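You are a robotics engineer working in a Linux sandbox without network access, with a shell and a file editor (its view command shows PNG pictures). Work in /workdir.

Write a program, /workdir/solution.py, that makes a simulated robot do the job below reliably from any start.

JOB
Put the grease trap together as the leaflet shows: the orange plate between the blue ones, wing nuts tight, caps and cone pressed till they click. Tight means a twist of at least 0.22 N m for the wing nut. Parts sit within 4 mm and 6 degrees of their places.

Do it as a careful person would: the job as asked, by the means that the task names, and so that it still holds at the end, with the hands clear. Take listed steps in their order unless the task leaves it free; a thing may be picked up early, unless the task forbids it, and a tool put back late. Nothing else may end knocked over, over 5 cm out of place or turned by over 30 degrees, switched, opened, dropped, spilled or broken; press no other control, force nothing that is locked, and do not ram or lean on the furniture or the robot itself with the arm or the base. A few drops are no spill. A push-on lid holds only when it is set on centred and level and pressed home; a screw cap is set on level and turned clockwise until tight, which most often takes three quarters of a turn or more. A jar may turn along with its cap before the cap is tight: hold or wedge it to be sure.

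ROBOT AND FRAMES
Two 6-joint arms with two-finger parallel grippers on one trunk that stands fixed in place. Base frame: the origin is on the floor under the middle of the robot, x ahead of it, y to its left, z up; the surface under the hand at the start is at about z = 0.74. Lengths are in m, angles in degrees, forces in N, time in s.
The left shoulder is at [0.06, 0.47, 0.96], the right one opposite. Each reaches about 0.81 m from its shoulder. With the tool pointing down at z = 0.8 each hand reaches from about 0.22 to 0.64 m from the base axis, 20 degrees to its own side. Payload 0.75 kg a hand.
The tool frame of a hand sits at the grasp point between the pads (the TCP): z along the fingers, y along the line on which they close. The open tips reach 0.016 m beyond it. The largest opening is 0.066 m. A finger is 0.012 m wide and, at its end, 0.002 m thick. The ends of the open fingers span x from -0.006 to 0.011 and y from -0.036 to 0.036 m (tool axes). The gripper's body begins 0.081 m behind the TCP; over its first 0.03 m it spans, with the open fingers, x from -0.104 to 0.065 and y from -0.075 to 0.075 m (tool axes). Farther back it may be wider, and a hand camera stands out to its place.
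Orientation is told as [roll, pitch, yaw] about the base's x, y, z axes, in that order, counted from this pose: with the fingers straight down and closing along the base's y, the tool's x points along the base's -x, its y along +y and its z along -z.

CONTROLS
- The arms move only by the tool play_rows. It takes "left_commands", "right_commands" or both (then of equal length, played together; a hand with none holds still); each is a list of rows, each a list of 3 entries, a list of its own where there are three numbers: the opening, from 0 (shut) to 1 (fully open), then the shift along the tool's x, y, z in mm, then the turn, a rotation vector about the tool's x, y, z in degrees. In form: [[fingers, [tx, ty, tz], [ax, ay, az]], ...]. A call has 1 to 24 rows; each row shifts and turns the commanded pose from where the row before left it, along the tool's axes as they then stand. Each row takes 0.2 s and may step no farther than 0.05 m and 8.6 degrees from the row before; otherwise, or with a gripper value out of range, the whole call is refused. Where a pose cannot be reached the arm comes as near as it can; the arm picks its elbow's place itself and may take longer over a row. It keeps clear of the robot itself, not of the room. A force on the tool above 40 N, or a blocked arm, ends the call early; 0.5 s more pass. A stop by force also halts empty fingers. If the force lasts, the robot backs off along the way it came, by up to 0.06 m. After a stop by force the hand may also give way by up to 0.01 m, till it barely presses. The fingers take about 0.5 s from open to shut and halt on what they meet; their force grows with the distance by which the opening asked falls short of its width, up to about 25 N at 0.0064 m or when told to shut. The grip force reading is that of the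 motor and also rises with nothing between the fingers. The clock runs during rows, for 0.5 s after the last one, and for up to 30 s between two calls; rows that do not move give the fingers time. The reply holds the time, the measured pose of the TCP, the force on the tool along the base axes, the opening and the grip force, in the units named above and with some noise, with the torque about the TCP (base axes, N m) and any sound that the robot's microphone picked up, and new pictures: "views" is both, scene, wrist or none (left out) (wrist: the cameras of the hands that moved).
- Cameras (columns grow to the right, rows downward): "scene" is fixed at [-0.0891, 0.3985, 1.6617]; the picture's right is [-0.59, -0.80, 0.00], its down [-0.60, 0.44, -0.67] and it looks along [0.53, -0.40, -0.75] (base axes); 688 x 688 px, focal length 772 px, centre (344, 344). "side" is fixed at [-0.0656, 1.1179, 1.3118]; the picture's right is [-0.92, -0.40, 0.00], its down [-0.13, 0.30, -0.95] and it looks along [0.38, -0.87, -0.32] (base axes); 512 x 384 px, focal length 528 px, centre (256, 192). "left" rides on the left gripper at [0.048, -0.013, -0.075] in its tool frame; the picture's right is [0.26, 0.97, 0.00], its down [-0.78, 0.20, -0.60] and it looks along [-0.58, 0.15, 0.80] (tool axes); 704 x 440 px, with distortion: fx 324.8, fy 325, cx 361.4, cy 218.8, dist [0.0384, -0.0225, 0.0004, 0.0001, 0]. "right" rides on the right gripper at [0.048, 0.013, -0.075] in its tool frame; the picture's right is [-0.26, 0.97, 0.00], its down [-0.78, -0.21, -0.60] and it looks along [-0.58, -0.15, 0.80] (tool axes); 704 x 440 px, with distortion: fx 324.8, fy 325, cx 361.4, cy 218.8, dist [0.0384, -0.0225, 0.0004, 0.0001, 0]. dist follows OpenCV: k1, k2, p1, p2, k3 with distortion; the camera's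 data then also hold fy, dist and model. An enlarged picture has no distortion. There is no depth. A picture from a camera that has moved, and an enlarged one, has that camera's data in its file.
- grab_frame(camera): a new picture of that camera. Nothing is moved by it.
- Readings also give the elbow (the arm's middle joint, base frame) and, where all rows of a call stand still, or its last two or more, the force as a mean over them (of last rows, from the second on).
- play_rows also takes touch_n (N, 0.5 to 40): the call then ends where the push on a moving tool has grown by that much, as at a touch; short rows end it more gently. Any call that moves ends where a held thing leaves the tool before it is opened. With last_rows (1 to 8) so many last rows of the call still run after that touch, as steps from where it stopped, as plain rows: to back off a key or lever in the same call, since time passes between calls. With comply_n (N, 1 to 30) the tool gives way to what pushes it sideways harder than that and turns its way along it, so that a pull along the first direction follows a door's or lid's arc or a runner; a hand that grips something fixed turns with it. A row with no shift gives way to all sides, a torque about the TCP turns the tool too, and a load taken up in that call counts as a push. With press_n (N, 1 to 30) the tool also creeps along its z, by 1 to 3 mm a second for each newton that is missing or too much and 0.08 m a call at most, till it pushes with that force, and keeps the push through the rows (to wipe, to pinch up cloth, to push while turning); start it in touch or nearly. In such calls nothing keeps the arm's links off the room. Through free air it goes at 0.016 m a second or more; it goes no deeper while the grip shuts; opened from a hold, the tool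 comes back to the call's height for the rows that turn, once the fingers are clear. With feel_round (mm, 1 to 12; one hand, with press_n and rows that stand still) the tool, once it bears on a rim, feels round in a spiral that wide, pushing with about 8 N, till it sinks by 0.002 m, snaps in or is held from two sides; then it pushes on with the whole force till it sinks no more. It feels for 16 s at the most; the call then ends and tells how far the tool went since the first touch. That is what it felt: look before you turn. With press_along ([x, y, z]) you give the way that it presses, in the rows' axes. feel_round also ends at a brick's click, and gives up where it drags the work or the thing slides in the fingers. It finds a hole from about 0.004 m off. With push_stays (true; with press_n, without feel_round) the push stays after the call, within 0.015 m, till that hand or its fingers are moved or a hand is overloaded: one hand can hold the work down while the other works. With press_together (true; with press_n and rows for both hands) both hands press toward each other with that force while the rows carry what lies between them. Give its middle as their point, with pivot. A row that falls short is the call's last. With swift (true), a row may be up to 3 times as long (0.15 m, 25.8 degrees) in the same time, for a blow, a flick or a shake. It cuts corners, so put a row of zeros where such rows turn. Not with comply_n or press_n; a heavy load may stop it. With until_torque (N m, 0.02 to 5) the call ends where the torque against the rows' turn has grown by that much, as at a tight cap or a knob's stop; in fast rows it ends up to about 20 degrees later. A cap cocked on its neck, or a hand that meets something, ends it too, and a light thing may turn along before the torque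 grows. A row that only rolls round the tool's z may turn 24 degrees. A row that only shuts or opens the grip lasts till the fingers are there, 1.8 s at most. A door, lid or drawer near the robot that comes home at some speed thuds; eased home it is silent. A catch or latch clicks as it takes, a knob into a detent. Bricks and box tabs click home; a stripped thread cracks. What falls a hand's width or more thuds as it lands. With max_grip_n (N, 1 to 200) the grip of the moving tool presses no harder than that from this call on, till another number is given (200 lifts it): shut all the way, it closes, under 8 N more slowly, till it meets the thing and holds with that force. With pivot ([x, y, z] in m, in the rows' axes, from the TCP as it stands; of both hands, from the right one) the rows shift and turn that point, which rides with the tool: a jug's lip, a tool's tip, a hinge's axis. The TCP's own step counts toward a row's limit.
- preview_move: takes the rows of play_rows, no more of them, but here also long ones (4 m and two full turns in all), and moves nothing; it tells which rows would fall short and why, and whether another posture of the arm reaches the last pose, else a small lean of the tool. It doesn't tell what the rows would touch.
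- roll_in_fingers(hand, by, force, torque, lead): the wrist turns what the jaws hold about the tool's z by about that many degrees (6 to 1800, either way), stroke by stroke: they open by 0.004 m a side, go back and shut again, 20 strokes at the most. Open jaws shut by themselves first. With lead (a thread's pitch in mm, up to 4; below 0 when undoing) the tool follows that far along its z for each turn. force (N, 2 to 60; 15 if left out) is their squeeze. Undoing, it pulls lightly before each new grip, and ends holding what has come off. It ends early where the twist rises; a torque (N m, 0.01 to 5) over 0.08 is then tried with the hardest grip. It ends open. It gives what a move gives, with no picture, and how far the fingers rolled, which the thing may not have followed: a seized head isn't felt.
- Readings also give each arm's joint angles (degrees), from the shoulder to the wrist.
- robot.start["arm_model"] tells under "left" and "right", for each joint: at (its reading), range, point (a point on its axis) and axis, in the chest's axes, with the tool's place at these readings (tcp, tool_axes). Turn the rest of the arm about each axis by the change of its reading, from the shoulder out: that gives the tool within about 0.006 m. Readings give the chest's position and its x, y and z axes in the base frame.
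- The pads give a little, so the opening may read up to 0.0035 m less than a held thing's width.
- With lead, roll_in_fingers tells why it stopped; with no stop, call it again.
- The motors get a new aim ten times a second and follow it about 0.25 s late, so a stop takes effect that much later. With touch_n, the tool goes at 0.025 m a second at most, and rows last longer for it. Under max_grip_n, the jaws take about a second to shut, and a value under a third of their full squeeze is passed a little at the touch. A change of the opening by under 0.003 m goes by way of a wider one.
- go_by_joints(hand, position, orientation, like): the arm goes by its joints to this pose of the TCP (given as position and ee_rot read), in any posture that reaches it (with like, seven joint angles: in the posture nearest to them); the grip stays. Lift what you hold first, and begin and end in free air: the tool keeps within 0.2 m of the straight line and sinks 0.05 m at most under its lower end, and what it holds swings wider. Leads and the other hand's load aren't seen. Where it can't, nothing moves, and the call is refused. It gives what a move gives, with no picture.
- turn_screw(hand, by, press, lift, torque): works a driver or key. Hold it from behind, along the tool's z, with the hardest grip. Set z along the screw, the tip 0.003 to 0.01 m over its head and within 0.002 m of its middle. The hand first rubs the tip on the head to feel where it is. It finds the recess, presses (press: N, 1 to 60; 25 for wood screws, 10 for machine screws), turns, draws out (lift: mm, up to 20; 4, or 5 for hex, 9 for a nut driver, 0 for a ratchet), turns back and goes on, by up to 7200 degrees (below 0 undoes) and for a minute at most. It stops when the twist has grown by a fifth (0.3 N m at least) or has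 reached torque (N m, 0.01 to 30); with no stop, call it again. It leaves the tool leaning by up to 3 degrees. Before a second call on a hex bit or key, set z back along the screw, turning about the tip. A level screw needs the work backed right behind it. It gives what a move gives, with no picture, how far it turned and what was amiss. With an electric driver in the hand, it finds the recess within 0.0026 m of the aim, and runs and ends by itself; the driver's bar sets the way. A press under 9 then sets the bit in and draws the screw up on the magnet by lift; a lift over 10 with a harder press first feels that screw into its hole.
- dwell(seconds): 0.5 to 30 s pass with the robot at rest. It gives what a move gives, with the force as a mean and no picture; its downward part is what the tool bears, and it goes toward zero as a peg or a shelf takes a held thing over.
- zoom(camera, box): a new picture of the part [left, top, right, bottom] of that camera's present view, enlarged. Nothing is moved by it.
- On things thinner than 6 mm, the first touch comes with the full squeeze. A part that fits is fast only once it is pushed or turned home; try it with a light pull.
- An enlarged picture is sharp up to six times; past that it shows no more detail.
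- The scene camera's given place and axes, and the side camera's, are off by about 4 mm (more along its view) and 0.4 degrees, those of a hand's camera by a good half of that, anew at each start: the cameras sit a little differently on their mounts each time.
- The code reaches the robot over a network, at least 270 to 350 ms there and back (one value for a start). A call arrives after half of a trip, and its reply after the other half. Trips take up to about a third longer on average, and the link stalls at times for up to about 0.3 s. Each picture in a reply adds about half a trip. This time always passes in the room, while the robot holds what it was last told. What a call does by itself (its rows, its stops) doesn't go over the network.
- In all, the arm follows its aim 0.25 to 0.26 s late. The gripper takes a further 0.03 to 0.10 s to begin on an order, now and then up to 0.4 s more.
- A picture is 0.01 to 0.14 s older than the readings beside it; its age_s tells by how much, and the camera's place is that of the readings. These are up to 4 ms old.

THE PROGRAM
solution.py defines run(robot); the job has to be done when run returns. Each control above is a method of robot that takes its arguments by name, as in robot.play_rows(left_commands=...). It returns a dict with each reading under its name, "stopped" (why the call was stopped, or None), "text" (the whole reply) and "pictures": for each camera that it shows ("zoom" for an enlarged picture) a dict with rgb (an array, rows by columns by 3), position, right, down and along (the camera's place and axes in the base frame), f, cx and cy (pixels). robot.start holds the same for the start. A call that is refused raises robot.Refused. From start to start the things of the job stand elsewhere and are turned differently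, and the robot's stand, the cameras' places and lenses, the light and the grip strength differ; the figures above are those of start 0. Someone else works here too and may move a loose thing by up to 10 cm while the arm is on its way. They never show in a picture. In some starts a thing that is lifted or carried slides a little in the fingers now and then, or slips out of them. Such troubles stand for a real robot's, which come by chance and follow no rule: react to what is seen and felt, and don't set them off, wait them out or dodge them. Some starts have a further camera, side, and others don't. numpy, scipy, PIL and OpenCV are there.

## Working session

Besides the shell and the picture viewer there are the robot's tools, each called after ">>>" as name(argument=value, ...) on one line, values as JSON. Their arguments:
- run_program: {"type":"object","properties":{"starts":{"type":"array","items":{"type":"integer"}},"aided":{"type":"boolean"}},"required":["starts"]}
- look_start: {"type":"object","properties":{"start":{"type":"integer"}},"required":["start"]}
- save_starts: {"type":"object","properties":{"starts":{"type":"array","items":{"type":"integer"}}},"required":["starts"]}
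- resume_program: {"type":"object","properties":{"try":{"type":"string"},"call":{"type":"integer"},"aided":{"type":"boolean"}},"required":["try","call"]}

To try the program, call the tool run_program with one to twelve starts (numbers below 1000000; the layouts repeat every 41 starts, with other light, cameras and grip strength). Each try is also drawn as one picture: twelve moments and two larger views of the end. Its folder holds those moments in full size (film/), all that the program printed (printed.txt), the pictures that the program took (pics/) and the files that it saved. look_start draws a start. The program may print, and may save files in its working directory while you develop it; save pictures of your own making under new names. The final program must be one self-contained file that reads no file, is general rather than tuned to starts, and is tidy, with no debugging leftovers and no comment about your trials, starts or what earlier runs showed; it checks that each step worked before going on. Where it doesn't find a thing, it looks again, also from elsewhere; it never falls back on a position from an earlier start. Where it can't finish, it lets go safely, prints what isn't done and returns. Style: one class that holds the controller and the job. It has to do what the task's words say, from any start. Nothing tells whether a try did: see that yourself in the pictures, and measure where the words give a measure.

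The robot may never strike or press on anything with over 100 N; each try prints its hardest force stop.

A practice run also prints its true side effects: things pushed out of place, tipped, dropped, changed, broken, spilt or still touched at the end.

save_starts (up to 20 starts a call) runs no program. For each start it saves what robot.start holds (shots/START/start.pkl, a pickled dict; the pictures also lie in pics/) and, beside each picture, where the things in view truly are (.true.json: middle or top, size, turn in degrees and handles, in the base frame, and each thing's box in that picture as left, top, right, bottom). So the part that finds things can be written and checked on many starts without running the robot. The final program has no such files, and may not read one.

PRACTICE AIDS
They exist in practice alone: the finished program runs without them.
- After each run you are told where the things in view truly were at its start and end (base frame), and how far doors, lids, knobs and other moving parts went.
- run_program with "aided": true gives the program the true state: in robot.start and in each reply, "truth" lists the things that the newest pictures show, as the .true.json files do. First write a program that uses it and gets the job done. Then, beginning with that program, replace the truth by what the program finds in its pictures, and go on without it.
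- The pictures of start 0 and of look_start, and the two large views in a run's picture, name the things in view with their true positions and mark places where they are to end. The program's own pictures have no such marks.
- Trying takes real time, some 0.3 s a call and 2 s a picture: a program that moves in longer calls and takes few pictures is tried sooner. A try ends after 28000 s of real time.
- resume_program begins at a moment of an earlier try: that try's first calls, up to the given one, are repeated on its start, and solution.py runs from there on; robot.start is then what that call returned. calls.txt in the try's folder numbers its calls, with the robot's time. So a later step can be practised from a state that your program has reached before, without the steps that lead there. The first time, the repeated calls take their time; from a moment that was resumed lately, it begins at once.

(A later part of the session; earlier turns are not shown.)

```bash
cd /workdir; cat src/g_core.py src/h_look.py
```

```text
class Setback(Exception):
    """A step did not come off."""


class GreaseTrapJob:
    """The controller and the job.

    One Kalman filter holds the errors of the arms' readings and of the poses of the cameras and things.
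    `tool` is where a hand truly is, `read` what its motors tell and `aim` what they were told.
    """

    def __init__(self, robot):
        self.robot = robot
        self.state, self.cov = np.zeros(0), np.zeros((0, 0))
        self.bodies, self.lenses, self.arms, self.clicks = {}, {}, {}, 0
        for name, picture in robot.start["pictures"].items():
            self.lenses[name] = view_of(picture)
        for name in self.lenses.keys() - set(HANDS):
            self.add(name + " camera", self.lenses[name].pose, spread([0.004, 0.004, 0.007], 0.4))
        for hand in HANDS:
            read = self.read_pose(robot.start, hand)
            mount = inv(read) @ self.lenses[hand].pose
            errors = np.r_[np.radians([1, 1, 1, 2.2, 2.2, 2.2]), np.radians([0.08, 0.15, 0.6, 0.4]), 0.009, 0.006, 0.005]
            self.arms[hand] = Record(read=read, aim=read, bias=np.zeros(6), grip=1.0, adrift=True, mount=mount,
                                     rows=self.enrol(np.diag(errors)), local=self.enrol(LOCAL_ERROR),
                                     mount_known=False, calibrated=False, parked=False)
            self.add(hand + " camera", mount, spread([0.0025, 0.0025, 0.003], 0.25), hand)
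        self.take_readings(robot.start)
        for name in THINGS:
            self.add(name, UPRIGHT, FIND_ERROR)
        self.lost, self.fallen, self.threaded, self.seated = set(THINGS), set(), [], []
        self.bench, self.way, self.hauled, self.plan = None, None, False, None

    # ------------------------------------------------------------ the filter

    def enrol(self, root):
        """Adds unknowns to the filter and returns their rows."""
        n = len(self.state)
        self.state, self.cov = np.r_[self.state, np.zeros(len(root))], block_diag(self.cov, root @ root.T)
        return np.arange(n, len(self.state))

    def add(self, name, place, root, holder=None):
        """Enters a body afresh, at a place on its holder or in the room."""
        rows = self.bodies[name].rows if name in self.bodies else self.enrol(root)
        self.cov[rows], self.cov[:, rows] = 0, 0
        self.bodies[name] = Record(place=place, holder=holder, rows=rows)
        self.doubt(name, root)

    def doubt(self, name, root):
        """Widens a body's uncertainty, along its own axes."""
        rows = self.bodies[name].rows
        self.cov[np.ix_(rows, rows)] += root @ root.T

    def arm_errors(self, hand, q):
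        """Errors of the joint readings (degrees), and a further shift and turn of the tool."""
        arm = self.arms[hand]
        x = self.state[arm.rows]
        flex = np.r_[0, x[6:10], 0] * weight_torques(chain(hand, q))
        return np.degrees(x[:6] + flex), self.state[arm.local] + np.r_[x[10:], 0, 0, 0]

    def tool(self, hand):
        q = self.arms[hand].q
        offsets, rest = self.arm_errors(hand, q)
        pose = chain(hand, q + offsets).tool
        return twist(rest, pose[:3, 3]) @ pose

    def readings_for(self, hand, tool):
        offsets, rest = self.arm_errors(hand, joints_for(hand, tool))
        return joints_for(hand, twist(-rest, tool[:3, 3]) @ tool) - offsets

    def pose(self, name):
        if name in HANDS:
            return self.tool(name)
        body = self.bodies[name]
        return self.pose(body.holder) @ body.place if body.holder else body.place

    def layout(self):
        return {name: self.pose(name) for name in THINGS if not {name, self.bodies[name].holder} & self.lost}

    def held_by(self, hand):
        return next((name for name in SEATS if self.bodies[name].holder == hand), None)

    def gain(self, name, pivot):
        """How the filter's unknowns shift and turn a hand or body about the pivot."""
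        gain = np.zeros((6, len(self.state)))
        if name in HANDS:
            arm = self.arms[name]
            joints = chain(name, arm.q)
            J = jacobian(joints)
            gain[:, arm.rows] = np.c_[J, (J * weight_torques(joints))[:, 1:5], np.eye(6, 3)]
            gain[:, arm.local] = np.eye(6)
            return carried(frame(joints.tool[:3, 3]), pivot) @ gain
        if name is None:
            return gain
        gain[:, self.bodies[name].rows] = carried(self.pose(name), pivot)
        return gain + self.gain(self.bodies[name].holder, pivot)

    def learn(self, gain, prior, found):
        """The Kalman update for a fit of gain @ unknowns that began with this prior."""
        shared = self.cov @ gain.T
        self.state += shared @ np.linalg.solve(prior, found.step)
        self.cov -= shared @ np.linalg.solve(np.eye(6) + found.information @ prior, found.information) @ shared.T
        self.cov = (self.cov + self.cov.T) / 2
        for body in self.bodies.values():
            body.place = body.place @ twist(self.state[body.rows], np.zeros(3))
            self.state[body.rows] = 0

    def hand_over(self, name, holder):
        """Lets a body ride on another holder from now on, or on none."""
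        body, pose = self.bodies[name], self.pose(name)
        gain = self.gain(body.holder, pose[:3, 3]) - self.gain(holder, pose[:3, 3])
        change = np.eye(len(self.state))
        change[body.rows] += carried(pose, pose[:3, 3]).T @ gain
        self.cov = change @ self.cov @ change.T
        body.holder, body.place = holder, inv(self.pose(holder)) @ pose if holder else pose

    # ------------------------------------------------------------ talking to the robot

    @staticmethod
    def read_pose(reply, hand):
        return frame(reply[hand + "_position"],
                     Rotation.from_euler("xyz", reply[hand + "_ee_rot"], degrees=True).as_matrix() @ DOWN)

    def note_pose(self, hand, read):
        """Takes in a hand's new reading; what was learnt about its local error fades as it moves."""
        arm = self.arms[hand]
        step = difference(read, arm.read)
        keep = math.exp(-max(np.linalg.norm(step[:3]) / 0.15 + np.linalg.norm(step[3:]) / 1.2 - 0.005, 0))
        self.state[arm.local] *= keep
        self.cov[arm.local] *= keep
        self.cov[:, arm.local] *= keep
        self.cov[np.ix_(arm.local, arm.local)] += (1 - keep ** 2) * LOCAL_ERROR ** 2
        arm.read, arm.q = read, joints_for(hand, read)

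    def take_readings(self, reply):
        for hand, arm in self.arms.items():
            self.note_pose(hand, self.read_pose(reply, hand))
            arm.opening = reply[hand + "_opening"]
            arm.load = np.r_[reply[hand + "_wrist_force"], reply[hand + "_torque"]]

    def call(self, control, **arguments):
        try:
            reply = getattr(self.robot, control)(**arguments)
        except self.robot.Refused as refusal:
            raise Setback(f"{control} was refused: {refusal}") from None
        if "left_position" in reply:
            self.take_readings(reply)
        self.clicks += any(sound in str(reply.get("heard")) for sound in ("snap", "click"))
        return reply

    def anchor(self, hand):
        """Ties the command, which a stop leaves unknown, to a known pose again."""
        arm = self.arms[hand]
        if arm.adrift:
            aim = drawn_in(hand, chain(hand, arm.q + arm.bias).tool)
            angles = Rotation.from_matrix(aim[:3, :3] @ DOWN).as_euler("xyz", degrees=True)
            self.call("go_by_joints", hand=hand, position=aim[:3, 3].tolist(), orientation=angles.tolist())
            arm.aim, arm.adrift = aim, False

    def rows_through(self, hand, aims):
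        """Rows that take the command through these aims, each a pose or an opening."""
        arm, rows = self.arms[hand], []
        for aim in aims:
            if np.isscalar(aim):
                arm.grip = min(aim / WIDEST, 1.0)
                rows.append([arm.grip, [0, 0, 0], [0, 0, 0]])
                continue
            start, gap = arm.aim, difference(aim, arm.aim)
            rolls = np.allclose(aim[:3, 2:], start[:3, 2:], atol=1e-9)
            count = int(max(np.linalg.norm(gap[:3]) / 0.048, np.linalg.norm(gap[3:]) / (0.41 if rolls else 0.145))) + 1
            for k in range(1, count + 1):
                pose = aim if k == count else blend(start, aim, k / count)
                step, arm.aim = inv(arm.aim) @ pose, pose
                rows.append([arm.grip, *np.round([step[:3, 3] * 1000, np.degrees(turn_of(step[:3, :3]))], 5).tolist()])
        return rows

    def play(self, aims, rest=0, **options):
        """Takes each hand's command through its list of aims; returns why that was cut short, or None."""
        rows = {hand: self.rows_through(hand, path) for hand, path in aims.items()}
        count = max(max(map(len, rows.values())) + rest, 1)
        for hand, own in rows.items():
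            own += [[self.arms[hand].grip, [0, 0, 0], [0, 0, 0]]] * (count - len(own))
        for first in range(0, count, 24):
            reply = self.call("play_rows", **{hand + "_commands": own[first:first + 24] for hand, own in rows.items()},
                              **options)
            if reply["stopped"]:
                for hand in aims:
                    self.arms[hand].aim, self.arms[hand].adrift = self.arms[hand].read, True
                return reply["stopped"]
        return None

    def set_opening(self, opening, *hands):
        if self.play({hand: [opening] for hand in hands}):
            for hand in hands:
                self.anchor(hand)

    # ------------------------------------------------------------ moving soft joints

    def friction(self, hand, q):
        """How far (degrees) each joint trails its command as it creeps."""
        weight = np.abs(weight_torques(chain(hand, q)))
        return np.array([0.1, 0.09 * weight[1] + 0.05, 0.06 * weight[2] + 0.12, 0.1, 0.12, 0.1])

    def drive(self, paths, rest=1, free=True, push=None):
        """Runs hands through lists of true poses, a row for each, leading the joints by their lag.

        In free air it learns that lag anew. `push` is a force (N) for the hands to exert on the way.
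        """
        aims, first, sense = {}, {}, {}
        for hand, poses in paths.items():
            arm = self.arms[hand]
            qs = np.array([arm.q] + [self.readings_for(hand, pose) for pose in poses])
            speeds = np.r_[qs[2:] - qs[:-2], np.zeros((1, 6))] / 2
            aims[hand], first[hand], sense[hand] = [], arm.q, np.zeros(6)
            for before, q, speed in zip(qs, qs[1:], speeds):
                sense[hand] = np.clip(sense[hand] + (q - before) / 0.1, -1, 1)
                lead = arm.bias + sense[hand] * self.friction(hand, q) + speed * SLUGGISH
                if push is not None:
                    lead = lead + np.degrees(jacobian(chain(hand, q))[:3].T @ push / STIFFNESS)
                aims[hand].append(drawn_in(hand, chain(hand, q + lead).tool))
        stopped = self.play(aims, rest)
        if stopped:
            raise Setback(f"the move was stopped: {stopped}")
        for hand in paths if free else ():
            arm = self.arms[hand]
            friction, lag = self.friction(hand, arm.q), wrap(joints_for(hand, arm.aim) - arm.q)
            moving = (np.abs(sense[hand]) > 0.99) & (np.abs(arm.q - first[hand]) > 0.12)
            bias = np.where(moving, lag - sense[hand] * friction, np.clip(arm.bias, lag - friction, lag + friction))
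            arm.bias = arm.bias + 0.8 * (bias - arm.bias)

    def glide(self, hand, goal, step=0.015, **options):
        """Moves a hand along a straight line, easing in and out."""
        start = self.tool(hand)
        gap = difference(goal, start)
        count = int(max(np.linalg.norm(gap[:3]), np.linalg.norm(gap[3:]) * 0.2) * 1.5 / step) + 1
        self.drive({hand: [blend(start, goal, share) for share in eased(count)]}, **options)

    def settle(self, hand, goal, tolerance=0.0008, point=PAD):
        """Brings a hand to a pose, and corrects it till a point that rides on it is within the tolerance."""
        for _ in range(5):
            miss = apply(goal, point) - apply(self.tool(hand), point)
            if np.linalg.norm(miss * [1, 1, 0.5]) < tolerance:
                break
            self.glide(hand, goal)

    def travel(self, hand, goal):
        """Takes a hand and its load to a pose by a way that is clear."""
        arm, held = self.arms[hand], self.held_by(hand)
        self.anchor(hand)
        load = [apply(self.bodies[held].place, shape_of(held).cloud)] if held else []
        legs = plan_route(without(self.layout(), held), hand, self.tool(hand), goal,
                          max(arm.opening, arm.grip * WIDEST), load)
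        if legs is None:
            raise Setback(f"there is no clear way for the {hand} hand")
        poses = []
        for leg in legs:
            marks = eased(int(0.8 * len(leg)) + 1) * (len(leg) - 1.001)
            poses += [blend(leg[int(mark)], leg[int(mark) + 1], mark % 1) for mark in marks]
        arm.parked = False
        self.drive({hand: poses}, rest=2)
        if held:
            self.doubt(held, self.slack_of(held) / 12)
    # ------------------------------------------------------------ looking

    def robot_pieces(self, hand):
        arm, tool = self.arms[hand], self.tool(hand)
        return ([apply(tool, piece) for piece in finger_pieces(arm.opening) + body_pieces(hand)]
                + link_pieces(chain(hand, joints_for(hand, tool))))

    def lens(self, camera):
        """A camera's whole view as it now stands, with the robot blotted out."""
        view = Record(**vars(self.lenses[camera]))
        view.blind = np.zeros_like(view.blind)
        return self.place_view(view, camera)

    def place_view(self, view, camera):
        view.pose = self.pose(camera + " camera")
        for hand in HANDS:
            if hand == camera:
                blot(view, self.robot_pieces(hand)[:6], 4 if self.arms[hand].mount_known else 16)
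            else:
                blot(view, self.robot_pieces(hand), int(0.006 * view.f / distance(view.pose, self.tool(hand))) + 2)
        return view

    def picture(self, camera, points=None):
        """A new picture from a camera, enlarged round the points if there are any."""
        lens = self.lenses[camera]
        low, high = np.zeros(2), lens.size
        if points is not None:
            pixels = project(self.lens(camera), points)
            half = np.minimum(max(np.max(np.ptp(pixels, axis=0) / lens.size) / 2, 1 / 12), 0.5) * lens.size
            middle = np.clip((pixels.min(0) + pixels.max(0)) / 2, half, lens.size - half)
            low, high = middle - half, middle + half
        reply = self.call("zoom", camera=camera, box=[int(v) for v in (*low, *high)])
        view = view_of(reply["pictures"]["zoom"])
        if camera in HANDS:
            self.note_pose(camera, view.pose @ inv(self.arms[camera].mount))
            if not self.arms[camera].mount_known and self.arms[camera].opening > WIDEST - 0.001:
                self.arms[camera].mount_known = self.measure(view, camera, camera).good
        return self.place_view(view, camera)

    def measure(self, view, camera, name, slack=None):
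        """Fits a thing, or the camera's own open fingers, in a picture, and learns from a good fit.

        `slack` allows for the thing having moved; it is drawn on only if the thing isn't found without.
        """
        shape, pose = OPEN_FINGERS if name in HANDS else shape_of(name), self.pose(name)
        pivot = apply(pose, PAD if name in HANDS else shape.middle)
        view.pose = self.pose(camera + " camera")
        gain = self.gain(name, pivot) - self.gain(camera + " camera", pivot)
        others = [] if name in HANDS else [(shape_of(n), p) for n, p in without(self.layout(), name).items()]
        tries = []
        for root in [np.zeros((6, 6))] + ([] if slack is None else [slack]):
            extra = carried(pose, pivot) @ root
            prior = gain @ self.cov @ gain.T + SIGHT_ERROR ** 2 + extra @ extra.T
            found = fit([view], shape, pose, np.linalg.cholesky(prior), others, pivot)
            found.surprise = found.step @ np.linalg.solve(prior, found.step)
            found.good = found.count >= 30 and found.match > 0.45 and found.surprise < 36
            tries.append((found.good, found.match - 0.08 * len(tries), found, prior, root))
            if found.count < 30 or (found.good and found.match > 0.62):
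                break
        _, _, found, prior, root = max(tries, key=lambda one: one[:2])
        if found.good:
            if root.any():
                self.doubt(name, root)
            self.learn(gain, prior, found)
        return found

    def look(self, camera, *names, points=None, marks=("tank", "lid", "rack")):
        """Measures these things in a new picture, after the big ones that tell where the camera is."""
        view = self.picture(camera, points)
        marks = [name for name in marks if name not in names and name in self.layout()
                 and self.bodies[name].holder not in HANDS]
        return {name: self.measure(view, camera, name, self.slack_of(name) if name in names else None)
                for name in (*marks, *names)}

    def slack_of(self, name):
        """How a thing may have moved unnoticed: slid in the fingers, or been nudged."""
        body = self.bodies[name]
        if body.holder in HANDS:
            return carried(inv(body.place) @ frame(PAD), np.zeros(3)) @ SLIDE
        return MISFIT if body.holder else NUDGE

    def check(self, camera, name):
        """Measures a loose thing and those round it; one that is not in its place counts as lost."""
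        layout = self.layout()
        near = [n for n in layout if n != name and not self.bodies[n].holder and distance(layout[n], layout[name]) < 0.14
                and n not in ("tank", "lid", "rack")]
        fits = self.look(camera, name, *near)
        self.lost |= {n for n, found in fits.items() if not self.bodies[n].holder and found.count > 60 and found.match < 0.25}
        if not fits[name].good:
            self.lost.add(self.bodies[name].holder or name)
        if self.lost:
            raise Setback("not where it was: " + ", ".join(sorted(self.lost)))

    def corners_of(self, name, margin=0.01):
        return box_round(shape_of(name), self.pose(name), margin)
```

```bash
cd /workdir; cat src/i_find.py src/j_handle.py
```

```text
    # ------------------------------------------------------------ finding things

    def viewpoints(self):
        """Names one camera after another, once it is ready to show the bench."""
        free = [hand for hand in HANDS if not self.held_by(hand)]
        for hand in free:
            self.park(hand)
        yield from sorted(self.lenses.keys() - set(HANDS))
        for hand in free[::-1]:
            for pose in LOOKOUTS[hand]:
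                self.travel(hand, pose)
                yield hand
            self.park(hand)

    def figures(self, name):
        """The ways in which a thing may stand or lie on the bench, with what rides on it."""
        loads = [{n: body.place for n, body in self.bodies.items() if body.holder == name}]
        if name == "rack" and not self.layout().keys() & set(RACKED) and self.bench is None:
            loads = [dict(zip(np.array(RACKED)[order], RACK_SLOTS)) for order in ([0, 1, 2], [0, 2, 1])]
        for riders in loads:
            shape = joined((shape_of(name), np.eye(4)), *[(shape_of(n), place) for n, place in riders.items()])
            for rest, period in RESTS[name.split()[0]][:None if name in self.fallen else 1]:
                yield Record(shape=shape, rest=rest, period=period, riders=riders)

    def confirm(self, view, camera, name, figure, guess):
        """Enters a thing near a guess if an enlarged picture bears that out."""
        shape, others = figure.shape, [(shape_of(n), pose) for n, pose in self.layout().items()]
        gain = self.gain(camera + " camera", guess[:3, 3])
        root = np.linalg.cholesky(gain @ self.cov @ gain.T + FIND_ERROR ** 2)
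        rough = fit([view], shape, guess, root, others, rounds=2)
        if rough.match < 0.33:
            return False
        close = self.picture(camera, box_round(shape, rough.pose))
        ways = (0, 180) if name in ("tank", "lid") else (0,)
        best = max((fit([close], shape, frame(guess[:3, 3], rz(way) @ guess[:3, :3]), root, others) for way in ways),
                   key=lambda found: found.match)
        if best.match < 0.5 or best.count < 40:
            return False
        level = frame([*best.pose[:2, 3], BENCH], rz(heading(best.pose @ inv(figure.rest)))) @ figure.rest
        self.add(name, level, carried(inv(frame(axes=level[:3, :3])), np.zeros(3)) @ FIND_ERROR)
        for rider, place in figure.riders.items():
            self.add(rider, place, SEAT_ERROR, name)
        self.lost -= {name, *figure.riders}
        for own in (name, *figure.riders):
            self.measure(close, camera, own)
        return True

    def spot(self, view, camera, name):
        """Searches a picture for a lost thing, first round its last place."""
        view = Record(**vars(view) | {"pose": self.pose(camera + " camera"), "blind": view.blind.copy()})
        blot(view, [apply(pose, shape_of(n).points) for n, pose in self.layout().items()], 1)
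        last = self.pose(name)[:2, 3]
        for area in ([last + [[-0.13], [0.13]]] if self.bench is not None else []) + [WORK_AREA]:
            guesses = [(guess.score, guess.pose, figure) for figure in self.figures(name)
                       for guess in search(view, figure.shape, figure.period, area, figure.rest)]
            for _, pose, figure in sorted(guesses, key=lambda g: -g[0])[:3]:
                if self.confirm(view, camera, name, figure, pose):
                    return True
        return False

    def find_lost(self):
        """Looks for all that is lost, from one viewpoint after another."""
        for camera in self.viewpoints():
            view = self.picture(camera)
            for name in self.layout():
                if name in ("tank", "lid", "rack"):
                    self.measure(view, camera, name)
            for name in THINGS:
                if name in self.lost and not self.bodies[name].holder:
                    self.spot(view, camera, name)
            if not self.lost:
                return
        raise Setback("these can't be found: " + ", ".join(sorted(self.lost)))

    def survey(self):
        """Finds the things and the bench's edges."""
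        for hand in HANDS:
            self.picture(hand)
        self.find_lost()
        near = SHOULDER[hand_at(IN_END, self.pose("tank"))]
        if np.subtract(*[np.linalg.norm(self.pose(nut)[:3, 3] - near) for nut in ("nut in", "nut out")]) > 0:
            self.bodies["nut in"], self.bodies["nut out"] = self.bodies["nut out"], self.bodies["nut in"]
        for hand in HANDS:
            self.park(hand)
        view, layout = self.picture("scene"), self.layout()
        points = {name: apply(pose, shape_of(name).points) for name, pose in layout.items()}
        blot(view, points.values(), 3)
        feet = np.vstack([own[own[:, 2] < BENCH + 0.003, :2] for own in points.values()])
        area = np.array([feet.min(0), [points["tank"][:, 0].max(), feet[:, 1].max()]])
        self.bench = np.array([[bench_edge(view, area, 0, -1), bench_edge(view, area, 1, -1)],
                               [area[1, 0], bench_edge(view, area, 1, 1)]])
    # ------------------------------------------------------------ handling parts

    def park(self, hand):
        """Takes an empty hand out of the way and out of the scene camera's view of the bench."""
        arm = self.arms[hand]
        if not arm.parked:
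            arm.grip = 1.0
            self.travel(hand, out_of_view(hand, self.lenses["scene"]))
            arm.parked = True

    def clear_for(self, hand):
        """Parks the other hand; a hand's first outing begins with a look from a safe height to learn its errors."""
        self.park(OTHER[hand])
        if not self.arms[hand].calibrated:
            self.travel(hand, LOOKOUTS[hand][0])
            self.look(hand)
            self.arms[hand].calibrated = True

    def take(self, plan):
        """Picks a part up in the planned grip."""
        name, hand, part = plan.name, plan.hand, kind_of(plan.name)
        self.clear_for(hand)
        expected = self.pose(name)
        clear = self.corners_of(name, 0)[:, 2].max() - apply(expected @ plan.grip, TIPS)[:, 2].min() + 0.007
        self.arms[hand].grip = 1.0
        self.travel(hand, drawn_in(hand, lifted(expected @ plan.grip, clear + 0.028), REACH))
        self.check(hand, name)
        goal = self.pose(name) @ plan.grip
        self.arms[hand].grip = wide_for(plan.width) / WIDEST
        self.settle(hand, lifted(goal, clear), 0.002)
        self.settle(hand, goal, 0.0012)
        self.set_opening(0, hand)
        if not -0.005 < self.arms[hand].opening - plan.width < 0.004:
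            raise Setback(f"the fingers missed the {name}")
        stand = self.bodies[name].holder
        self.hand_over(name, hand)
        self.plan = plan
        if stand:
            self.doubt(stand, JOLT)
        self.bodies[name].place = squared_up(self.bodies[name].place, plan.grip)
        self.doubt(name, carried(inv(self.bodies[name].place) @ frame(PAD), np.zeros(3)) @ GRIP_ERROR)
        self.glide(hand, lifted(self.tool(hand), part.rise), 0.012, rest=2)
        self.look(hand, name)

    def lower(self, hand, goal, depth, step=0.003):
        """Lowers a hand along the upright through a pose, to that depth under it at most, till it bears.

        Returns how high over the pose it came to rest.
        """
        height = aim = self.tool(hand)[2, 3] - goal[2, 3]
        while aim > -depth:
            before, aim = height, max(aim - step, -depth)
            self.drive({hand: [lifted(goal, aim)]}, free=False)
            height = self.tool(hand)[2, 3] - goal[2, 3]
            if height > aim + 0.008 or (before - height < 0.5 * step and self.arms[hand].load[2] > 6.5):
                break
        return height

    def press(self, hand, force):
        """Presses straight down, feeling round for the way in."""
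        arm = self.arms[hand]
        below = chain(hand, self.readings_for(hand, lifted(self.tool(hand), -0.02))).tool
        way = (inv(arm.read) @ below)[:3, 3]
        self.call("play_rows", **{hand + "_commands": [[arm.grip, [0, 0, 0], [0, 0, 0]]] * 4}, press_n=force,
                  feel_round=4, press_along=(way / np.linalg.norm(way)).tolist())
        arm.adrift = True
        self.anchor(hand)

    def withdraw(self, hand, top):
        """Lifts open fingers straight up till they are clear of that height."""
        tool = self.tool(hand)
        clear = max(top - apply(tool, TIPS)[:, 2].min() + 0.008, 0.002)
        self.glide(hand, lifted(tool, clear), 0.008)
        self.arms[hand].grip = 1.0
        self.travel(hand, drawn_in(hand, lifted(tool, clear + 0.025), REACH))

    def let_go(self, plan):
        """Eases off, opens the fingers and lifts them clear of the part."""
        name, hand = plan.name, plan.hand
        self.drive({hand: [self.tool(hand)]}, free=False)
        self.hand_over(name, None)
        self.plan = None
        self.set_opening(plan.width + 2 * GAP_TO_LEAVE, hand)
        self.withdraw(hand, self.corners_of(name, 0)[:, 2].max())

    def set_down(self, plan):
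        """Stands the held part on the planned spot of the bench or the rack."""
        name, hand = plan.name, plan.hand
        self.travel(hand, lifted(plan.goal @ inv(self.bodies[name].place), kind_of(name).rise))
        self.look(hand, name)
        goal = plan.goal @ inv(self.bodies[name].place)
        self.glide(hand, lifted(goal, 0.004))
        self.lower(hand, goal, 0.009)
        self.let_go(plan)
        pose = self.pose(name)
        self.add(name, frame([*pose[:2, 3], plan.goal[2, 3]], rz(heading(pose))),
                 spread([0.003, 0.003, 0.0003], [0.1, 0.1, 3]))
        self.look(hand, name)

    def haul(self, plan):
        """Draws the tank along its way with both hands, its near edge lifted so that it can't tip."""
        for hand in HANDS:
            if not self.arms[hand].calibrated:
                self.clear_for(hand)
        for hand, hold in plan.holds.items():
            self.arms[hand].grip = 1.0
            self.travel(hand, drawn_in(hand, lifted(self.pose("tank") @ hold, 0.05), REACH))
            self.check(hand, "tank")
            self.arms[hand].grip = wide_for(WALL) / WIDEST
            self.settle(hand, lifted(self.pose("tank") @ hold, 0.022), 0.002)
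            self.settle(hand, self.pose("tank") @ hold, 0.0012)
        self.set_opening(0, *HANDS)
        start, holds = self.pose("tank"), {hand: inv(self.pose("tank")) @ self.tool(hand) for hand in HANDS}
        here, lag, raise_by = start, np.zeros(6), 0.014
        self.drive({hand: [lifted(start @ hold, raise_by * s) for s in eased(4)] for hand, hold in holds.items()}, free=False)
        for goal in plan.way[1:] + plan.way[-1:] * 2:
            before, here = here, twist(lag, goal[:3, 3]) @ goal
            self.drive({hand: [lifted(blend(before, here, s) @ hold, raise_by) for s in np.arange(1, 5) / 4]
                        for hand, hold in holds.items()}, free=False)
            tank = level_pose([self.tool(hand)[:3, 3] for hand in HANDS], [holds[hand][:3, 3] for hand in HANDS])
            lag = np.clip(lag + 0.6 * difference(goal, tank), [-0.03] * 3 + [-0.15] * 3, [0.03] * 3 + [0.15] * 3)
        self.drive({hand: [blend(lifted(here, raise_by), tank, s) @ hold for s in eased(5)] for hand, hold in holds.items()}, free=False)
        self.drive({hand: [self.tool(hand)] for hand in HANDS}, free=False)
        tank = level_pose([self.tool(hand)[:3, 3] for hand in HANDS], [holds[hand][:3, 3] for hand in HANDS])
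        self.set_opening(wide_for(WALL), *HANDS)
        self.add("tank", tank, spread([0.004, 0.004, 0.0003], [0.05, 0.05, 2]))
        for hand in HANDS:
            self.glide(hand, lifted(self.tool(hand), 0.045), 0.008)
            self.set_opening(WIDEST, hand)
            self.look(hand, "tank")
```

```bash
cd /workdir; cat src/k_fit.py src/l_job.py; cat dev/devjob.py dev/sol_main.py dev/lib.py
```

```text
    # ------------------------------------------------------------ fitting parts

    def over_seat(self, plan, height=0.0):
        """The hand's pose that has its part so high over the seat."""
        return lifted(self.pose(SEATS[plan.name].host) @ plan.place @ inv(self.bodies[plan.name].place), height)

    def height_of(self, plan):
        """How high the part is over its seat."""
        return (inv(self.pose(SEATS[plan.name].host) @ plan.place) @ self.pose(plan.name))[2, 3]

    def study(self, plan):
        """Measures the held part and its seat from both sides; either may turn out to have moved."""
        name, host = plan.name, SEATS[plan.name].host
        mouth = lifted(self.pose(host) @ plan.place, kind_of(name).gate)
        points = np.vstack([self.corners_of(name), box_round(shape_of(name), mouth, 0.04)])
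        names = list(dict.fromkeys(("tank", host, name)))
        looks = [self.look("scene", *names, marks=(), points=points), self.look(plan.hand, *names, marks=())]
        if not any(fits[own].good for fits in looks for own in names[:-1]):
            if any(fits[own].count > 60 and fits[own].match < 0.3 for fits in looks for own in names[:-1]):
                self.lost.add("tank")
                raise Setback("the tank is not where it was")
        if not any(fits[name].good for fits in looks):
            raise Setback(f"the {name} has slid in the fingers")

    def close_in(self, plan):
        """Comes down to just over the seat's mouth in short steps, so that the joints' friction acts as further down."""
        hand, gate = plan.hand, kind_of(plan.name).gate
        self.settle(hand, self.over_seat(plan, gate + 0.01), 0.002, self.bodies[plan.name].place[:3, 3])
        self.study(plan)
        for height in (0.008, 0.0055, 0.003):
            self.drive({hand: [self.over_seat(plan, gate + height)]})
        self.settle(hand, self.over_seat(plan, gate + 0.003), 0.0008, self.bodies[plan.name].place[:3, 3])

    def slide_home(self, plan):
        """Lets a loose part down into its seat; tells whether it got there."""
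        hand, part = plan.hand, kind_of(plan.name)
        if self.lower(hand, self.over_seat(plan, part.gate), 0.011) > -0.004:
            return False
        if part.gate > 0.03:
            self.lower(hand, self.over_seat(plan, 0.004), 0, 0.01)
        self.lower(hand, self.over_seat(plan), 0.009)
        if self.height_of(plan) > part.home:
            self.look(hand, plan.name, "tank", marks=())
        return self.height_of(plan) < part.home

    def press_home(self, plan):
        """Presses a close-fitting part into its seat, harder each time; tells whether it got there."""
        part, clicks = kind_of(plan.name), self.clicks
        for force in part.press:
            self.press(plan.hand, force)
            if self.clicks > clicks:
                return True
            self.look(plan.hand, plan.name, SEATS[plan.name].host, marks=())
            if part.home and self.height_of(plan) < part.home:
                return True
            if self.height_of(plan) > part.gate - 0.002:
                break
        return False

    def insert(self, plan):
        """Brings the held part over its seat and puts it in."""
        name, hand, part = plan.name, plan.hand, kind_of(plan.name)
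        self.travel(hand, self.over_seat(plan, part.entry))
        self.look(hand, SEATS[name].host, name)
        for _ in range(3):
            self.close_in(plan)
            if self.press_home(plan) if part.press else self.slide_home(plan):
                return
            self.study(plan)
            self.glide(hand, lifted(self.tool(hand), part.gate + 0.008 - self.height_of(plan)), 0.008, free=False)
        raise Setback(f"the {name} doesn't go into its place")

    def leave_seated(self, plan):
        """Lets go of a part in its seat, and sees whether it stays there."""
        name, host = plan.name, SEATS[plan.name].host
        if name.startswith("nut"):
            self.start_thread(plan)
        place = lifted(plan.place, self.height_of(plan)) if name.startswith("nut") else plan.place
        turn = heading(inv(self.pose(host) @ place) @ self.pose(name)) if name.startswith("nut") else 0
        self.let_go(plan)
        self.add(name, place @ frame(axes=rz(turn)), SEAT_ERROR, host)
        self.doubt("tank", JOLT / 2)
        found = self.look(plan.hand, name)[name]
        if not found.good:
            found = self.look("scene", name, points=self.corners_of(name, 0.05))[name]
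        if not found.good and found.count > 60 and found.match < 0.25:
            self.mislay(name)
            raise Setback(f"the {name} hasn't stayed in its place")
        error = inv(place) @ self.bodies[name].place
        if np.linalg.norm(error[:3, 3]) > 0.004 or lean_of(error) > 5:
            raise Setback(f"the {name} sits askew")
        (self.threaded if name.startswith("nut") else self.seated).append(name)

    # ------------------------------------------------------------ wing nuts

    def start_thread(self, plan):
        """Gives the held nut its first turn, with a light push."""
        hand, axis, start = plan.hand, self.pose(plan.name)[:3, 3], self.tool(plan.hand)
        angles = np.radians(np.arange(7.5, max(100 - self.arms[hand].q[5], 30), 7.5))
        self.drive({hand: [lifted(twist(np.r_[0, 0, 0, 0, 0, -angle], axis) @ start, -0.002) for angle in angles]},
                   free=False)

    def nut_grip(self, name, hand):
        """The hand's pose round a nut's hub, just over the lid and with the wrist wound back."""
        nut, lid = self.pose(name), self.pose("tank") @ SEATS[name].places[0]
        poses = [frame([*nut[:2, 3], lid[2, 3]], rz(heading(nut) + turn)) @ NUT_GRIP for turn in (0, 180)]
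        return min(poses, key=lambda tool: abs(joints_for(hand, tool)[5] + 75))

    def twist_of(self, hand):
        """The torque (N m) with which a hand turns clockwise."""
        arm = self.arms[hand]
        return -arm.load[3:] @ arm.read[:3, 2]

    def draw_tight(self, hand):
        """Turns on in small steps, the hub slipping till the wings bear on the fingers; tells whether it got tight."""
        arm = self.arms[hand]
        for _ in range(12):
            stopped = self.play({hand: rolled(arm.aim, 6, 7)}, 3)
            if self.twist_of(hand) > TIGHT:
                return True
            if stopped:
                raise Setback(f"the turn was stopped: {stopped}")
        return False

    def stroke(self, name, hand):
        """Grips a nut, turns it half round and winds the open hand back; tells whether the nut is tight instead."""
        arm, body = self.arms[hand], self.bodies[name]
        arm.grip = NUT_OPENING / WIDEST
        self.settle(hand, self.nut_grip(name, hand), 0.0015)
        start, before = arm.aim, arm.q[5]
        low = lifted(start, -0.0015)
        snug = self.play({hand: [0, low, *rolled(low, 90 - before, 18)]}, 2, until_torque=0.15) or self.twist_of(hand) > SNUG
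        self.anchor(hand)
        if not 0.014 < arm.opening < 0.023:
            self.doubt(name, HUB_SLIP)
            raise Setback(f"the fingers missed the hub of the {name}")
        tight = snug and self.draw_tight(hand)
        turned = arm.q[5] - before - 25 * tight
        body.place = lifted(body.place @ frame(axes=rz(-turned)), -min(NUT_PITCH * turned / 360, self.slack_under(name)))
        self.doubt(name, HUB_SLIP if snug else STROKE_ERROR)
        self.doubt("tank", JOLT / 4)
        if tight:
            self.drive({hand: [self.tool(hand) @ frame(axes=rz(-6))]}, free=False)
            self.set_opening(NUT_OPENING, hand)
            return True
        back = joints_for(hand, self.nut_grip(name, hand))[5] - joints_for(hand, self.tool(hand))[5]
        self.play({hand: [NUT_OPENING, *rolled(arm.aim, back, 23), start @ frame(axes=rz(arm.q[5] + back - before))]}, 1)
        self.anchor(hand)
        if snug:
            self.look(hand, name, marks=("lid",))
        return False

    def slack_under(self, name):
        """How far a nut has yet to go down to the lid."""
        return max(self.bodies[name].place[2, 3] - SEATS[name].places[0][2, 3], 0)

    def tighten(self, name):
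        """Screws a nut down till it takes the torque."""
        hand = hand_at(SEATS[name].end, self.pose("tank"))
        self.clear_for(hand)
        self.arms[hand].grip = 1.0
        self.travel(hand, lifted(self.nut_grip(name, hand), 0.03))
        self.check(hand, name)
        for count in range(1, 25):
            tight = self.stroke(name, hand)
            if tight or count % 3 == 0:
                self.look(hand, name, marks=("lid",))
            if tight or (count >= 9 and self.slack_under(name) > 0.0065):
                break
        self.withdraw(hand, self.corners_of(name, 0)[:, 2].max())
        self.look(hand, name)
        if self.slack_under(name) > 0.0065:
            self.threaded.remove(name)
            raise Setback(f"the {name} hasn't caught its thread")
        if not tight or self.slack_under(name) > 0.003:
            raise Setback(f"the {name} isn't tight on the lid")
        self.seated.append(name)
    # ------------------------------------------------------------ the job

    def make_way(self):
        """Takes up one part that is in the tank's way or would end up out of reach, or else hauls the tank."""
        layout = self.layout()
        self.way = self.way or plan_haul(layout, self.bench)
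        if self.way is None:
            raise Setback("the tank can't be brought within reach")
        loose = [name for name in SEATS if name not in RACKED and name not in self.seated]
        blocking = [name for name in loose if gap_to({name: layout[name]}, self.way.swept, 0.012) < 0]
        later = without(layout, *blocking) | {"tank": self.way.way[-1]}
        moving = blocking + [name for name in loose if name not in blocking and not can_fit(later, name)]
        for name in moving:
            plan = plan_staging(layout, name, self.bench, without(later, *moving), [self.way.swept])
            if plan:
                return self.take(plan)
        if blocking:
            raise Setback(f"there is no room for the {blocking[0]}")
        self.haul(self.way)
        self.hauled = True

    def take_next(self, name):
        """Takes up the part whose turn it is, to fit it or first to bring it within reach."""
        layout = self.layout()
        plan = plan_fitting(layout, name) or plan_staging(layout, name, self.bench, without(layout, name), [])
        if plan is None:
            raise Setback(f"the {name} can't be taken up")
        self.take(plan)

    def deliver(self, plan):
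        if plan.place is None:
            self.set_down(plan)
        else:
            self.insert(plan)
            self.leave_seated(plan)

    def advance(self):
        """Does the next step."""
        name = next(name for name in SEATS if name not in self.seated)
        if self.bench is None:
            self.survey()
        elif self.lost:
            self.way = None
            self.find_lost()
        elif self.plan:
            self.deliver(self.plan)
        elif not self.hauled:
            self.make_way()
        elif name in self.threaded:
            self.tighten(name)
        else:
            self.take_next(name)

    def mislay(self, name):
        """Notes that a part has left its holder and may lie anywhere, in any way."""
        self.hand_over(name, None)
        self.lost.add(name)
        self.fallen.add(name)

    def recover(self):
        """After a setback, finds out what the hands still hold and lifts the empty ones clear."""
        plan = self.plan
        for hand in HANDS:
            self.anchor(hand)
        if plan:
            self.call("dwell", seconds=0.5)
            if self.arms[plan.hand].opening < 0.002:
                self.mislay(plan.name)
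                self.plan = None
            else:
                self.doubt(plan.name, self.slack_of(plan.name))
                plan.failures += 1
                if plan.failures == 2:
                    plan.goal, plan.place = plan.origin, None
        for hand, arm in self.arms.items():
            if not arm.parked and not self.held_by(hand):
                self.drive({hand: [self.tool(hand)]}, free=False)
                self.set_opening(arm.opening + 2 * GAP_TO_LEAVE, hand)
        for hand, arm in self.arms.items():
            if not arm.parked and not self.held_by(hand):
                self.glide(hand, drawn_in(hand, lifted(self.tool(hand), 0.04), REACH), 0.008)
from lib import *
KNOWN=('stopped','text','clock','pictures','truth','taken','chest')
class Dev(V.GreaseTrapJob):
    def __init__(s,robot,state=None):
        s.f=open('log.txt','w',buffering=1); s.n=0; s.npic=0; s.t0=time.time(); s.truth=[]; s.im=None; s.clock=0
        if robot.start.get('clock',0)>0:
            here=np.r_[robot.start['left_position'],robot.start['right_position'],robot.start['left_joint angles'],robot.start['right_joint angles']] if 0 else np.r_[robot.start['left_position'],robot.start['right_position']]
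            c=[(json.load(open(f)),f[:-5]+'.pkl') for f in sorted(glob.glob('/workdir/runs/*/cp_*.json'))][::-1]
            state=min(c,key=lambda x:round(np.abs(np.array(x[0]['at'])-here).sum()+abs(x[0]['clock']-robot.start['clock'])*.00002,4))[1]
            s.way,s.hauled,s.plan,s.threaded,s.clicks=None,False,None,[],0; print('resuming',state)
        if state:
            s.robot=robot; s.__dict__.update(pickle.load(open(state,'rb'))); s.take_readings(robot.start) if 'left_position' in robot.start else None
        else: super().__init__(robot)
    def say(s,*a): print(f'[{s.n} t{s.clock:.0f} r{time.time()-s.t0:.0f}]',*a,file=s.f)
    def checkpoint(s,tag,**extra):
        s.flush(); s.call('dwell',seconds=.5)
        d={k:v for k,v in s.__dict__.items() if k not in('robot','f','t0','im') and k[0]!='_'}; d.update(extra)
        pickle.dump(d,open(f'cp_{s.n}_t{s.clock:.1f}_{tag.replace(" ","_")}.pkl','wb')); s.say('CHECKPOINT',tag)
        json.dump(dict(clock=s.clock,at=[float(v) for h in V.HANDS for v in s.arms[h].read[:3,3]]),open(f'cp_{s.n}_t{s.clock:.1f}_{tag.replace(" ","_")}.json','w'))
    def call(s,control,**a):
        s.n+=1
        r=super().call(control,**a); s.clock=r.get('clock',s.clock)
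        if r.get('truth') and control in('zoom','grab_frame'): s.truth=r['truth']
        odd={k:v for k,v in r.items() if not k.startswith(('left_','right_','left joints','right joints')+KNOWN) and 'times' not in k}
        odd={k:v for k,v in odd.items() if 'joints allow' not in k and 'stops so far' not in k}
        if odd or r['stopped']: s.say('  !!',control,r['stopped'],odd)
        return r
    def flush(s):
        if s.im is not None:
            cv2.imwrite(s.imname,s.im,[1,88]); s.im=None; v=s._view
            pickle.dump(dict(name=s.imname,png=cv2.imencode('.png',v.rgb)[1],blind=cv2.imencode('.png',v.blind)[1],f=v.f,centre=v.centre,pose=v.pose,layout=s._layout,fits=s._fits),open('views.pkl','ab'))
    def picture(s,camera,points=None):
        s.flush(); s.npic+=1; s.imname=f'v{s.npic:03d}_{camera}.jpg'
        v=super().picture(camera,points); s.im=v.rgb[:,:,::-1].copy()
        e=cv2.morphologyEx(v.blind,cv2.MORPH_GRADIENT,np.ones((2,2),np.uint8))>0; s.im[e]=(255,0,255)
        s.say('picture',s.imname); s._view=v; s._layout=s.layout(); s._fits={}; return v
    def measure(s,view,camera,name,slack=None):
        f=super().measure(view,camera,name,slack)
        if s.im is not None: view.pose=s.pose(camera+' camera'); s._layout=s.layout(); s._fits[name]=f.match
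        if f.count>=12:
            t=''
            if name not in V.HANDS:
                P=s.pose(name); sh=V.shape_of(name); c=V.apply(P,(sh.low+sh.high)/2)
                c_=[x for x in s.truth if NAMES.get(x['name'])==name.split()[0]]
                if c_:
                    x=min(c_,key=lambda x:np.linalg.norm(x['centre']-c)); t=f"| est-true {(c-x['centre'])*1000} yaw {V.wrap(V.heading(P)-x['yaw'],180):.0f} lean {V.lean_of(P):.1f}/{x['tilt']}"
                if s.im is not None:
                    view.pose=s.pose(camera+' camera'); draw(view,sh,P,[(V.shape_of(n),p) for n,p in V.without(s.layout(),name).items()],im=s.im,col=(0,255,255) if f.good else (0,0,255))
            s.say(f'   {name:10s} {"ok " if f.good else "BAD"} m{f.match:.2f} n{f.count} s{f.surprise:.0f} step {f.step[:3]*1000} {np.degrees(f.step[3:])}',t)
        return f
    def drive(s,paths,**k):
        super().drive(paths,**k)
        for h,p in paths.items():
            d=V.difference(s.tool(h),p[-1]); a=s.arms[h]
            s.say(f' drive {h[0]} {len(p):2d} to {p[-1][:3,3].round(3)} miss {d[:3]*1000} {np.degrees(d[3:]).round(1)} F {a.load[:3]} op {a.opening*1000:.1f}',k if k else '')
    def set_opening(s,o,*hands):
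        super().set_opening(o,*hands); s.say(' opening',round(o*1000,1),[round(s.arms[h].opening*1000,1) for h in hands])
    def survey_by_truth(s):
        sys.path.insert(0,'/workdir/tmp'); import lays
        t=[x for x in s.robot.start['truth']]; best=min(range(41),key=lambda st:sum(min(np.linalg.norm(np.subtract(x['centre'],y['centre'])) for y in lays.D[st]) for x in t))
        L=lays.layout(best)
        for n,T in L.items(): s.add(n,T,V.spread([.003,.003,.0003],[.05,.05,1.5]))
        s.lost=set()
        xt,yt=L['tank'][:2,3]; s.bench=np.array([[xt-.29,yt-.70],[xt+.12,yt+.70]])
    def confirm(s,view,camera,name,figure,guess):
        s.say('  confirm',name,camera,guess[:3,3].round(3),round(V.heading(guess)))
        r=super().confirm(view,camera,name,figure,guess); s.say('  ->',r); return r
    def report(s):
        t=[x for x in s.robot.start.get('truth',[])]+list(s.truth)
        for n,P in s.layout().items():
            sh=V.shape_of(n); c=V.apply(P,sh.middle); c_=[x for x in t if NAMES.get(x['name'])==n.split()[0]]
            x=min(c_,key=lambda x:np.linalg.norm(x['centre']-c)) if c_ else None
            s.say(f'REPORT {n:10s}',P[:3,3].round(3),round(V.heading(P)),'' if x is None else f"est-true {(c-x['centre'])*1000} yaw {V.wrap(V.heading(P)-x['yaw']):.0f}")
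        s.say('bench',s.bench.round(3).tolist(),'expected',(s.pose('tank')[:2,3]+np.array([[-.29,-.7],[.075,.7]])).round(3).tolist())
    def set_down(s,p): s.say('SET DOWN',p.name,p.hand,p.goal[:3,3].round(3)); super().set_down(p)
    def press(s,h,f): super().press(h,f); s.say('PRESS',f,'height',round(s.height_of(s.plan)*1000,1),'clicks',s.clicks,s.arms[h].load)
    def tighten(s,n): s.checkpoint('tighten '+n); s.say('TIGHTEN',n); super().tighten(n)
    def play(s,aims,rest=0,**o):
        r=super().play(aims,rest,**o)
        if 'until_torque' in o or rest==3:
            for h in aims: a=s.arms[h]; s.say(f' stroke q6 {a.q[5]:.1f} twist {s.twist_of(h):.2f} T {a.load[3:]} F {a.load[:3]} op {a.opening*1000:.1f} z {s.tool(h)[2,3]:.4f}')
        return r
    def take(s,p): s.say('TAKE',p.name,p.hand,'tilt',round(180-V.lean_of(p.goal@p.grip)),f'cost {p.cost:.1f}'); super().take(p)
    def haul(s,p): s.checkpoint('haul'); s.say('HAUL',p.way[-1][:3,3]); super().haul(p)
    def insert(s,p): s.say('INSERT',p.name); super().insert(p); s.say('RESTS',round(s.height_of(p)*1000,1))
    def find_lost(s): s.say('FIND',s.lost); super().find_lost()
import sys; sys.path.insert(0,'/workdir/dev')
from devjob import *
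def run(robot):
    J=Dev(robot)
    try:
        bad=0
        while len(J.seated)<11 and bad<4:
            try:
                n=(len(J.seated),J.bench is None,J.hauled); J.advance()
                if (len(J.seated),J.bench is None,J.hauled)!=n: J.checkpoint(J.seated[-1] if J.seated else 'hauled' if J.hauled else 'surveyed'); bad=0
            except V.Setback as e:
                J.say('SETBACK',e); bad+=1; J.checkpoint('setback'); J.recover()
        for h in V.HANDS: J.park(h)
        print('seated',J.seated)
    finally: J.flush()
import sys,glob,types,pickle,json,time,os
import numpy as np, cv2
sys.path.insert(0,'/workdir/dev')
np.set_printoptions(precision=2,suppress=True,linewidth=170)
def source():
    parts=[open(f).read().strip('\n') for f in sorted(glob.glob('/workdir/src/*.py'))]
    return ''.join(('\n\n' if p[0]==' ' else '\n\n\n')+p for p in parts).lstrip('\n')+'\n'
V=types.ModuleType('V'); _src=source(); _f=f'/tmp/src_{os.getpid()}.py'; open(_f,'w').write(_src); exec(compile(_src,_f,'exec'),V.__dict__)
NAMES={'grease trap tank':'tank','trap lid':'lid','scrap basket':'basket','baffle plate':'baffle','weir plate':'weir','standpipe':'pipe','pipe cap':'cap','vent cap':'vent','inlet cone':'cone','wing nut':'nut','slotted drying block':'rack'}
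def truth(things):
    out=[(NAMES[t['name']],V.frame([*t['centre'][:2],t['foot_top_z'][0]],V.rz(t['yaw']))) for t in things if t['name'] in NAMES and NAMES[t['name']]!='rack']
    out=[(n,T) for k,(n,T) in enumerate(out) if not any(m==n and np.linalg.norm(U[:3,3]-T[:3,3])<.01 for m,U in out[:k])]
    b=[T for n,T in out if n=='baffle']
    if len(b)==2: out.append(('rack',V.shifted(b[0],[0,0,-.008])))
    return out
def draw(view,shape,T,others=(),im=None,col=(0,255,255),scale=1):
    if im is None: im=cv2.resize(view.rgb[:,:,::-1],None,fx=scale,fy=scale,interpolation=cv2.INTER_CUBIC)
    c=V.contour(view,shape,T,others,count=900)
    for p in c.pixel:
        x,y=np.rint((p+.5)*scale-.5).astype(int); im[y,x]=col
        if x+1<im.shape[1]: im[y,x+1]=col
    return im
def montage(ims,cols,out='/workdir/tmp/m.png',W=2000):
    h=max(i.shape[0] for i in ims); w=max(i.shape[1] for i in ims); rows=(len(ims)+cols-1)//cols
    M=np.zeros((rows*h,cols*w,3),np.uint8)
    for k,i in enumerate(ims):
        r,c=divmod(k,cols); M[r*h:r*h+i.shape[0],c*w:c*w+i.shape[1]]=i
    if M.shape[1]>W: s=W/M.shape[1]; M=cv2.resize(M,None,fx=s,fy=s,interpolation=cv2.INTER_AREA)
    cv2.imwrite(out,M)
def views(run):
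    f=open(f'/workdir/runs/{run}/views.pkl','rb'); out=[]
    while True:
        try: d=pickle.load(f)
        except EOFError: return out
        rgb=cv2.imdecode(d['png'],1)
        out.append(V.Record(name=d['name'],rgb=rgb,smooth=cv2.GaussianBlur(rgb.astype(np.float32),(0,0),.8),blind=cv2.imdecode(d['blind'],0),f=d['f'],centre=d['centre'],pose=d['pose'],size=np.array(rgb.shape[1::-1]),layout=d['layout'],fits=d['fits']))
```

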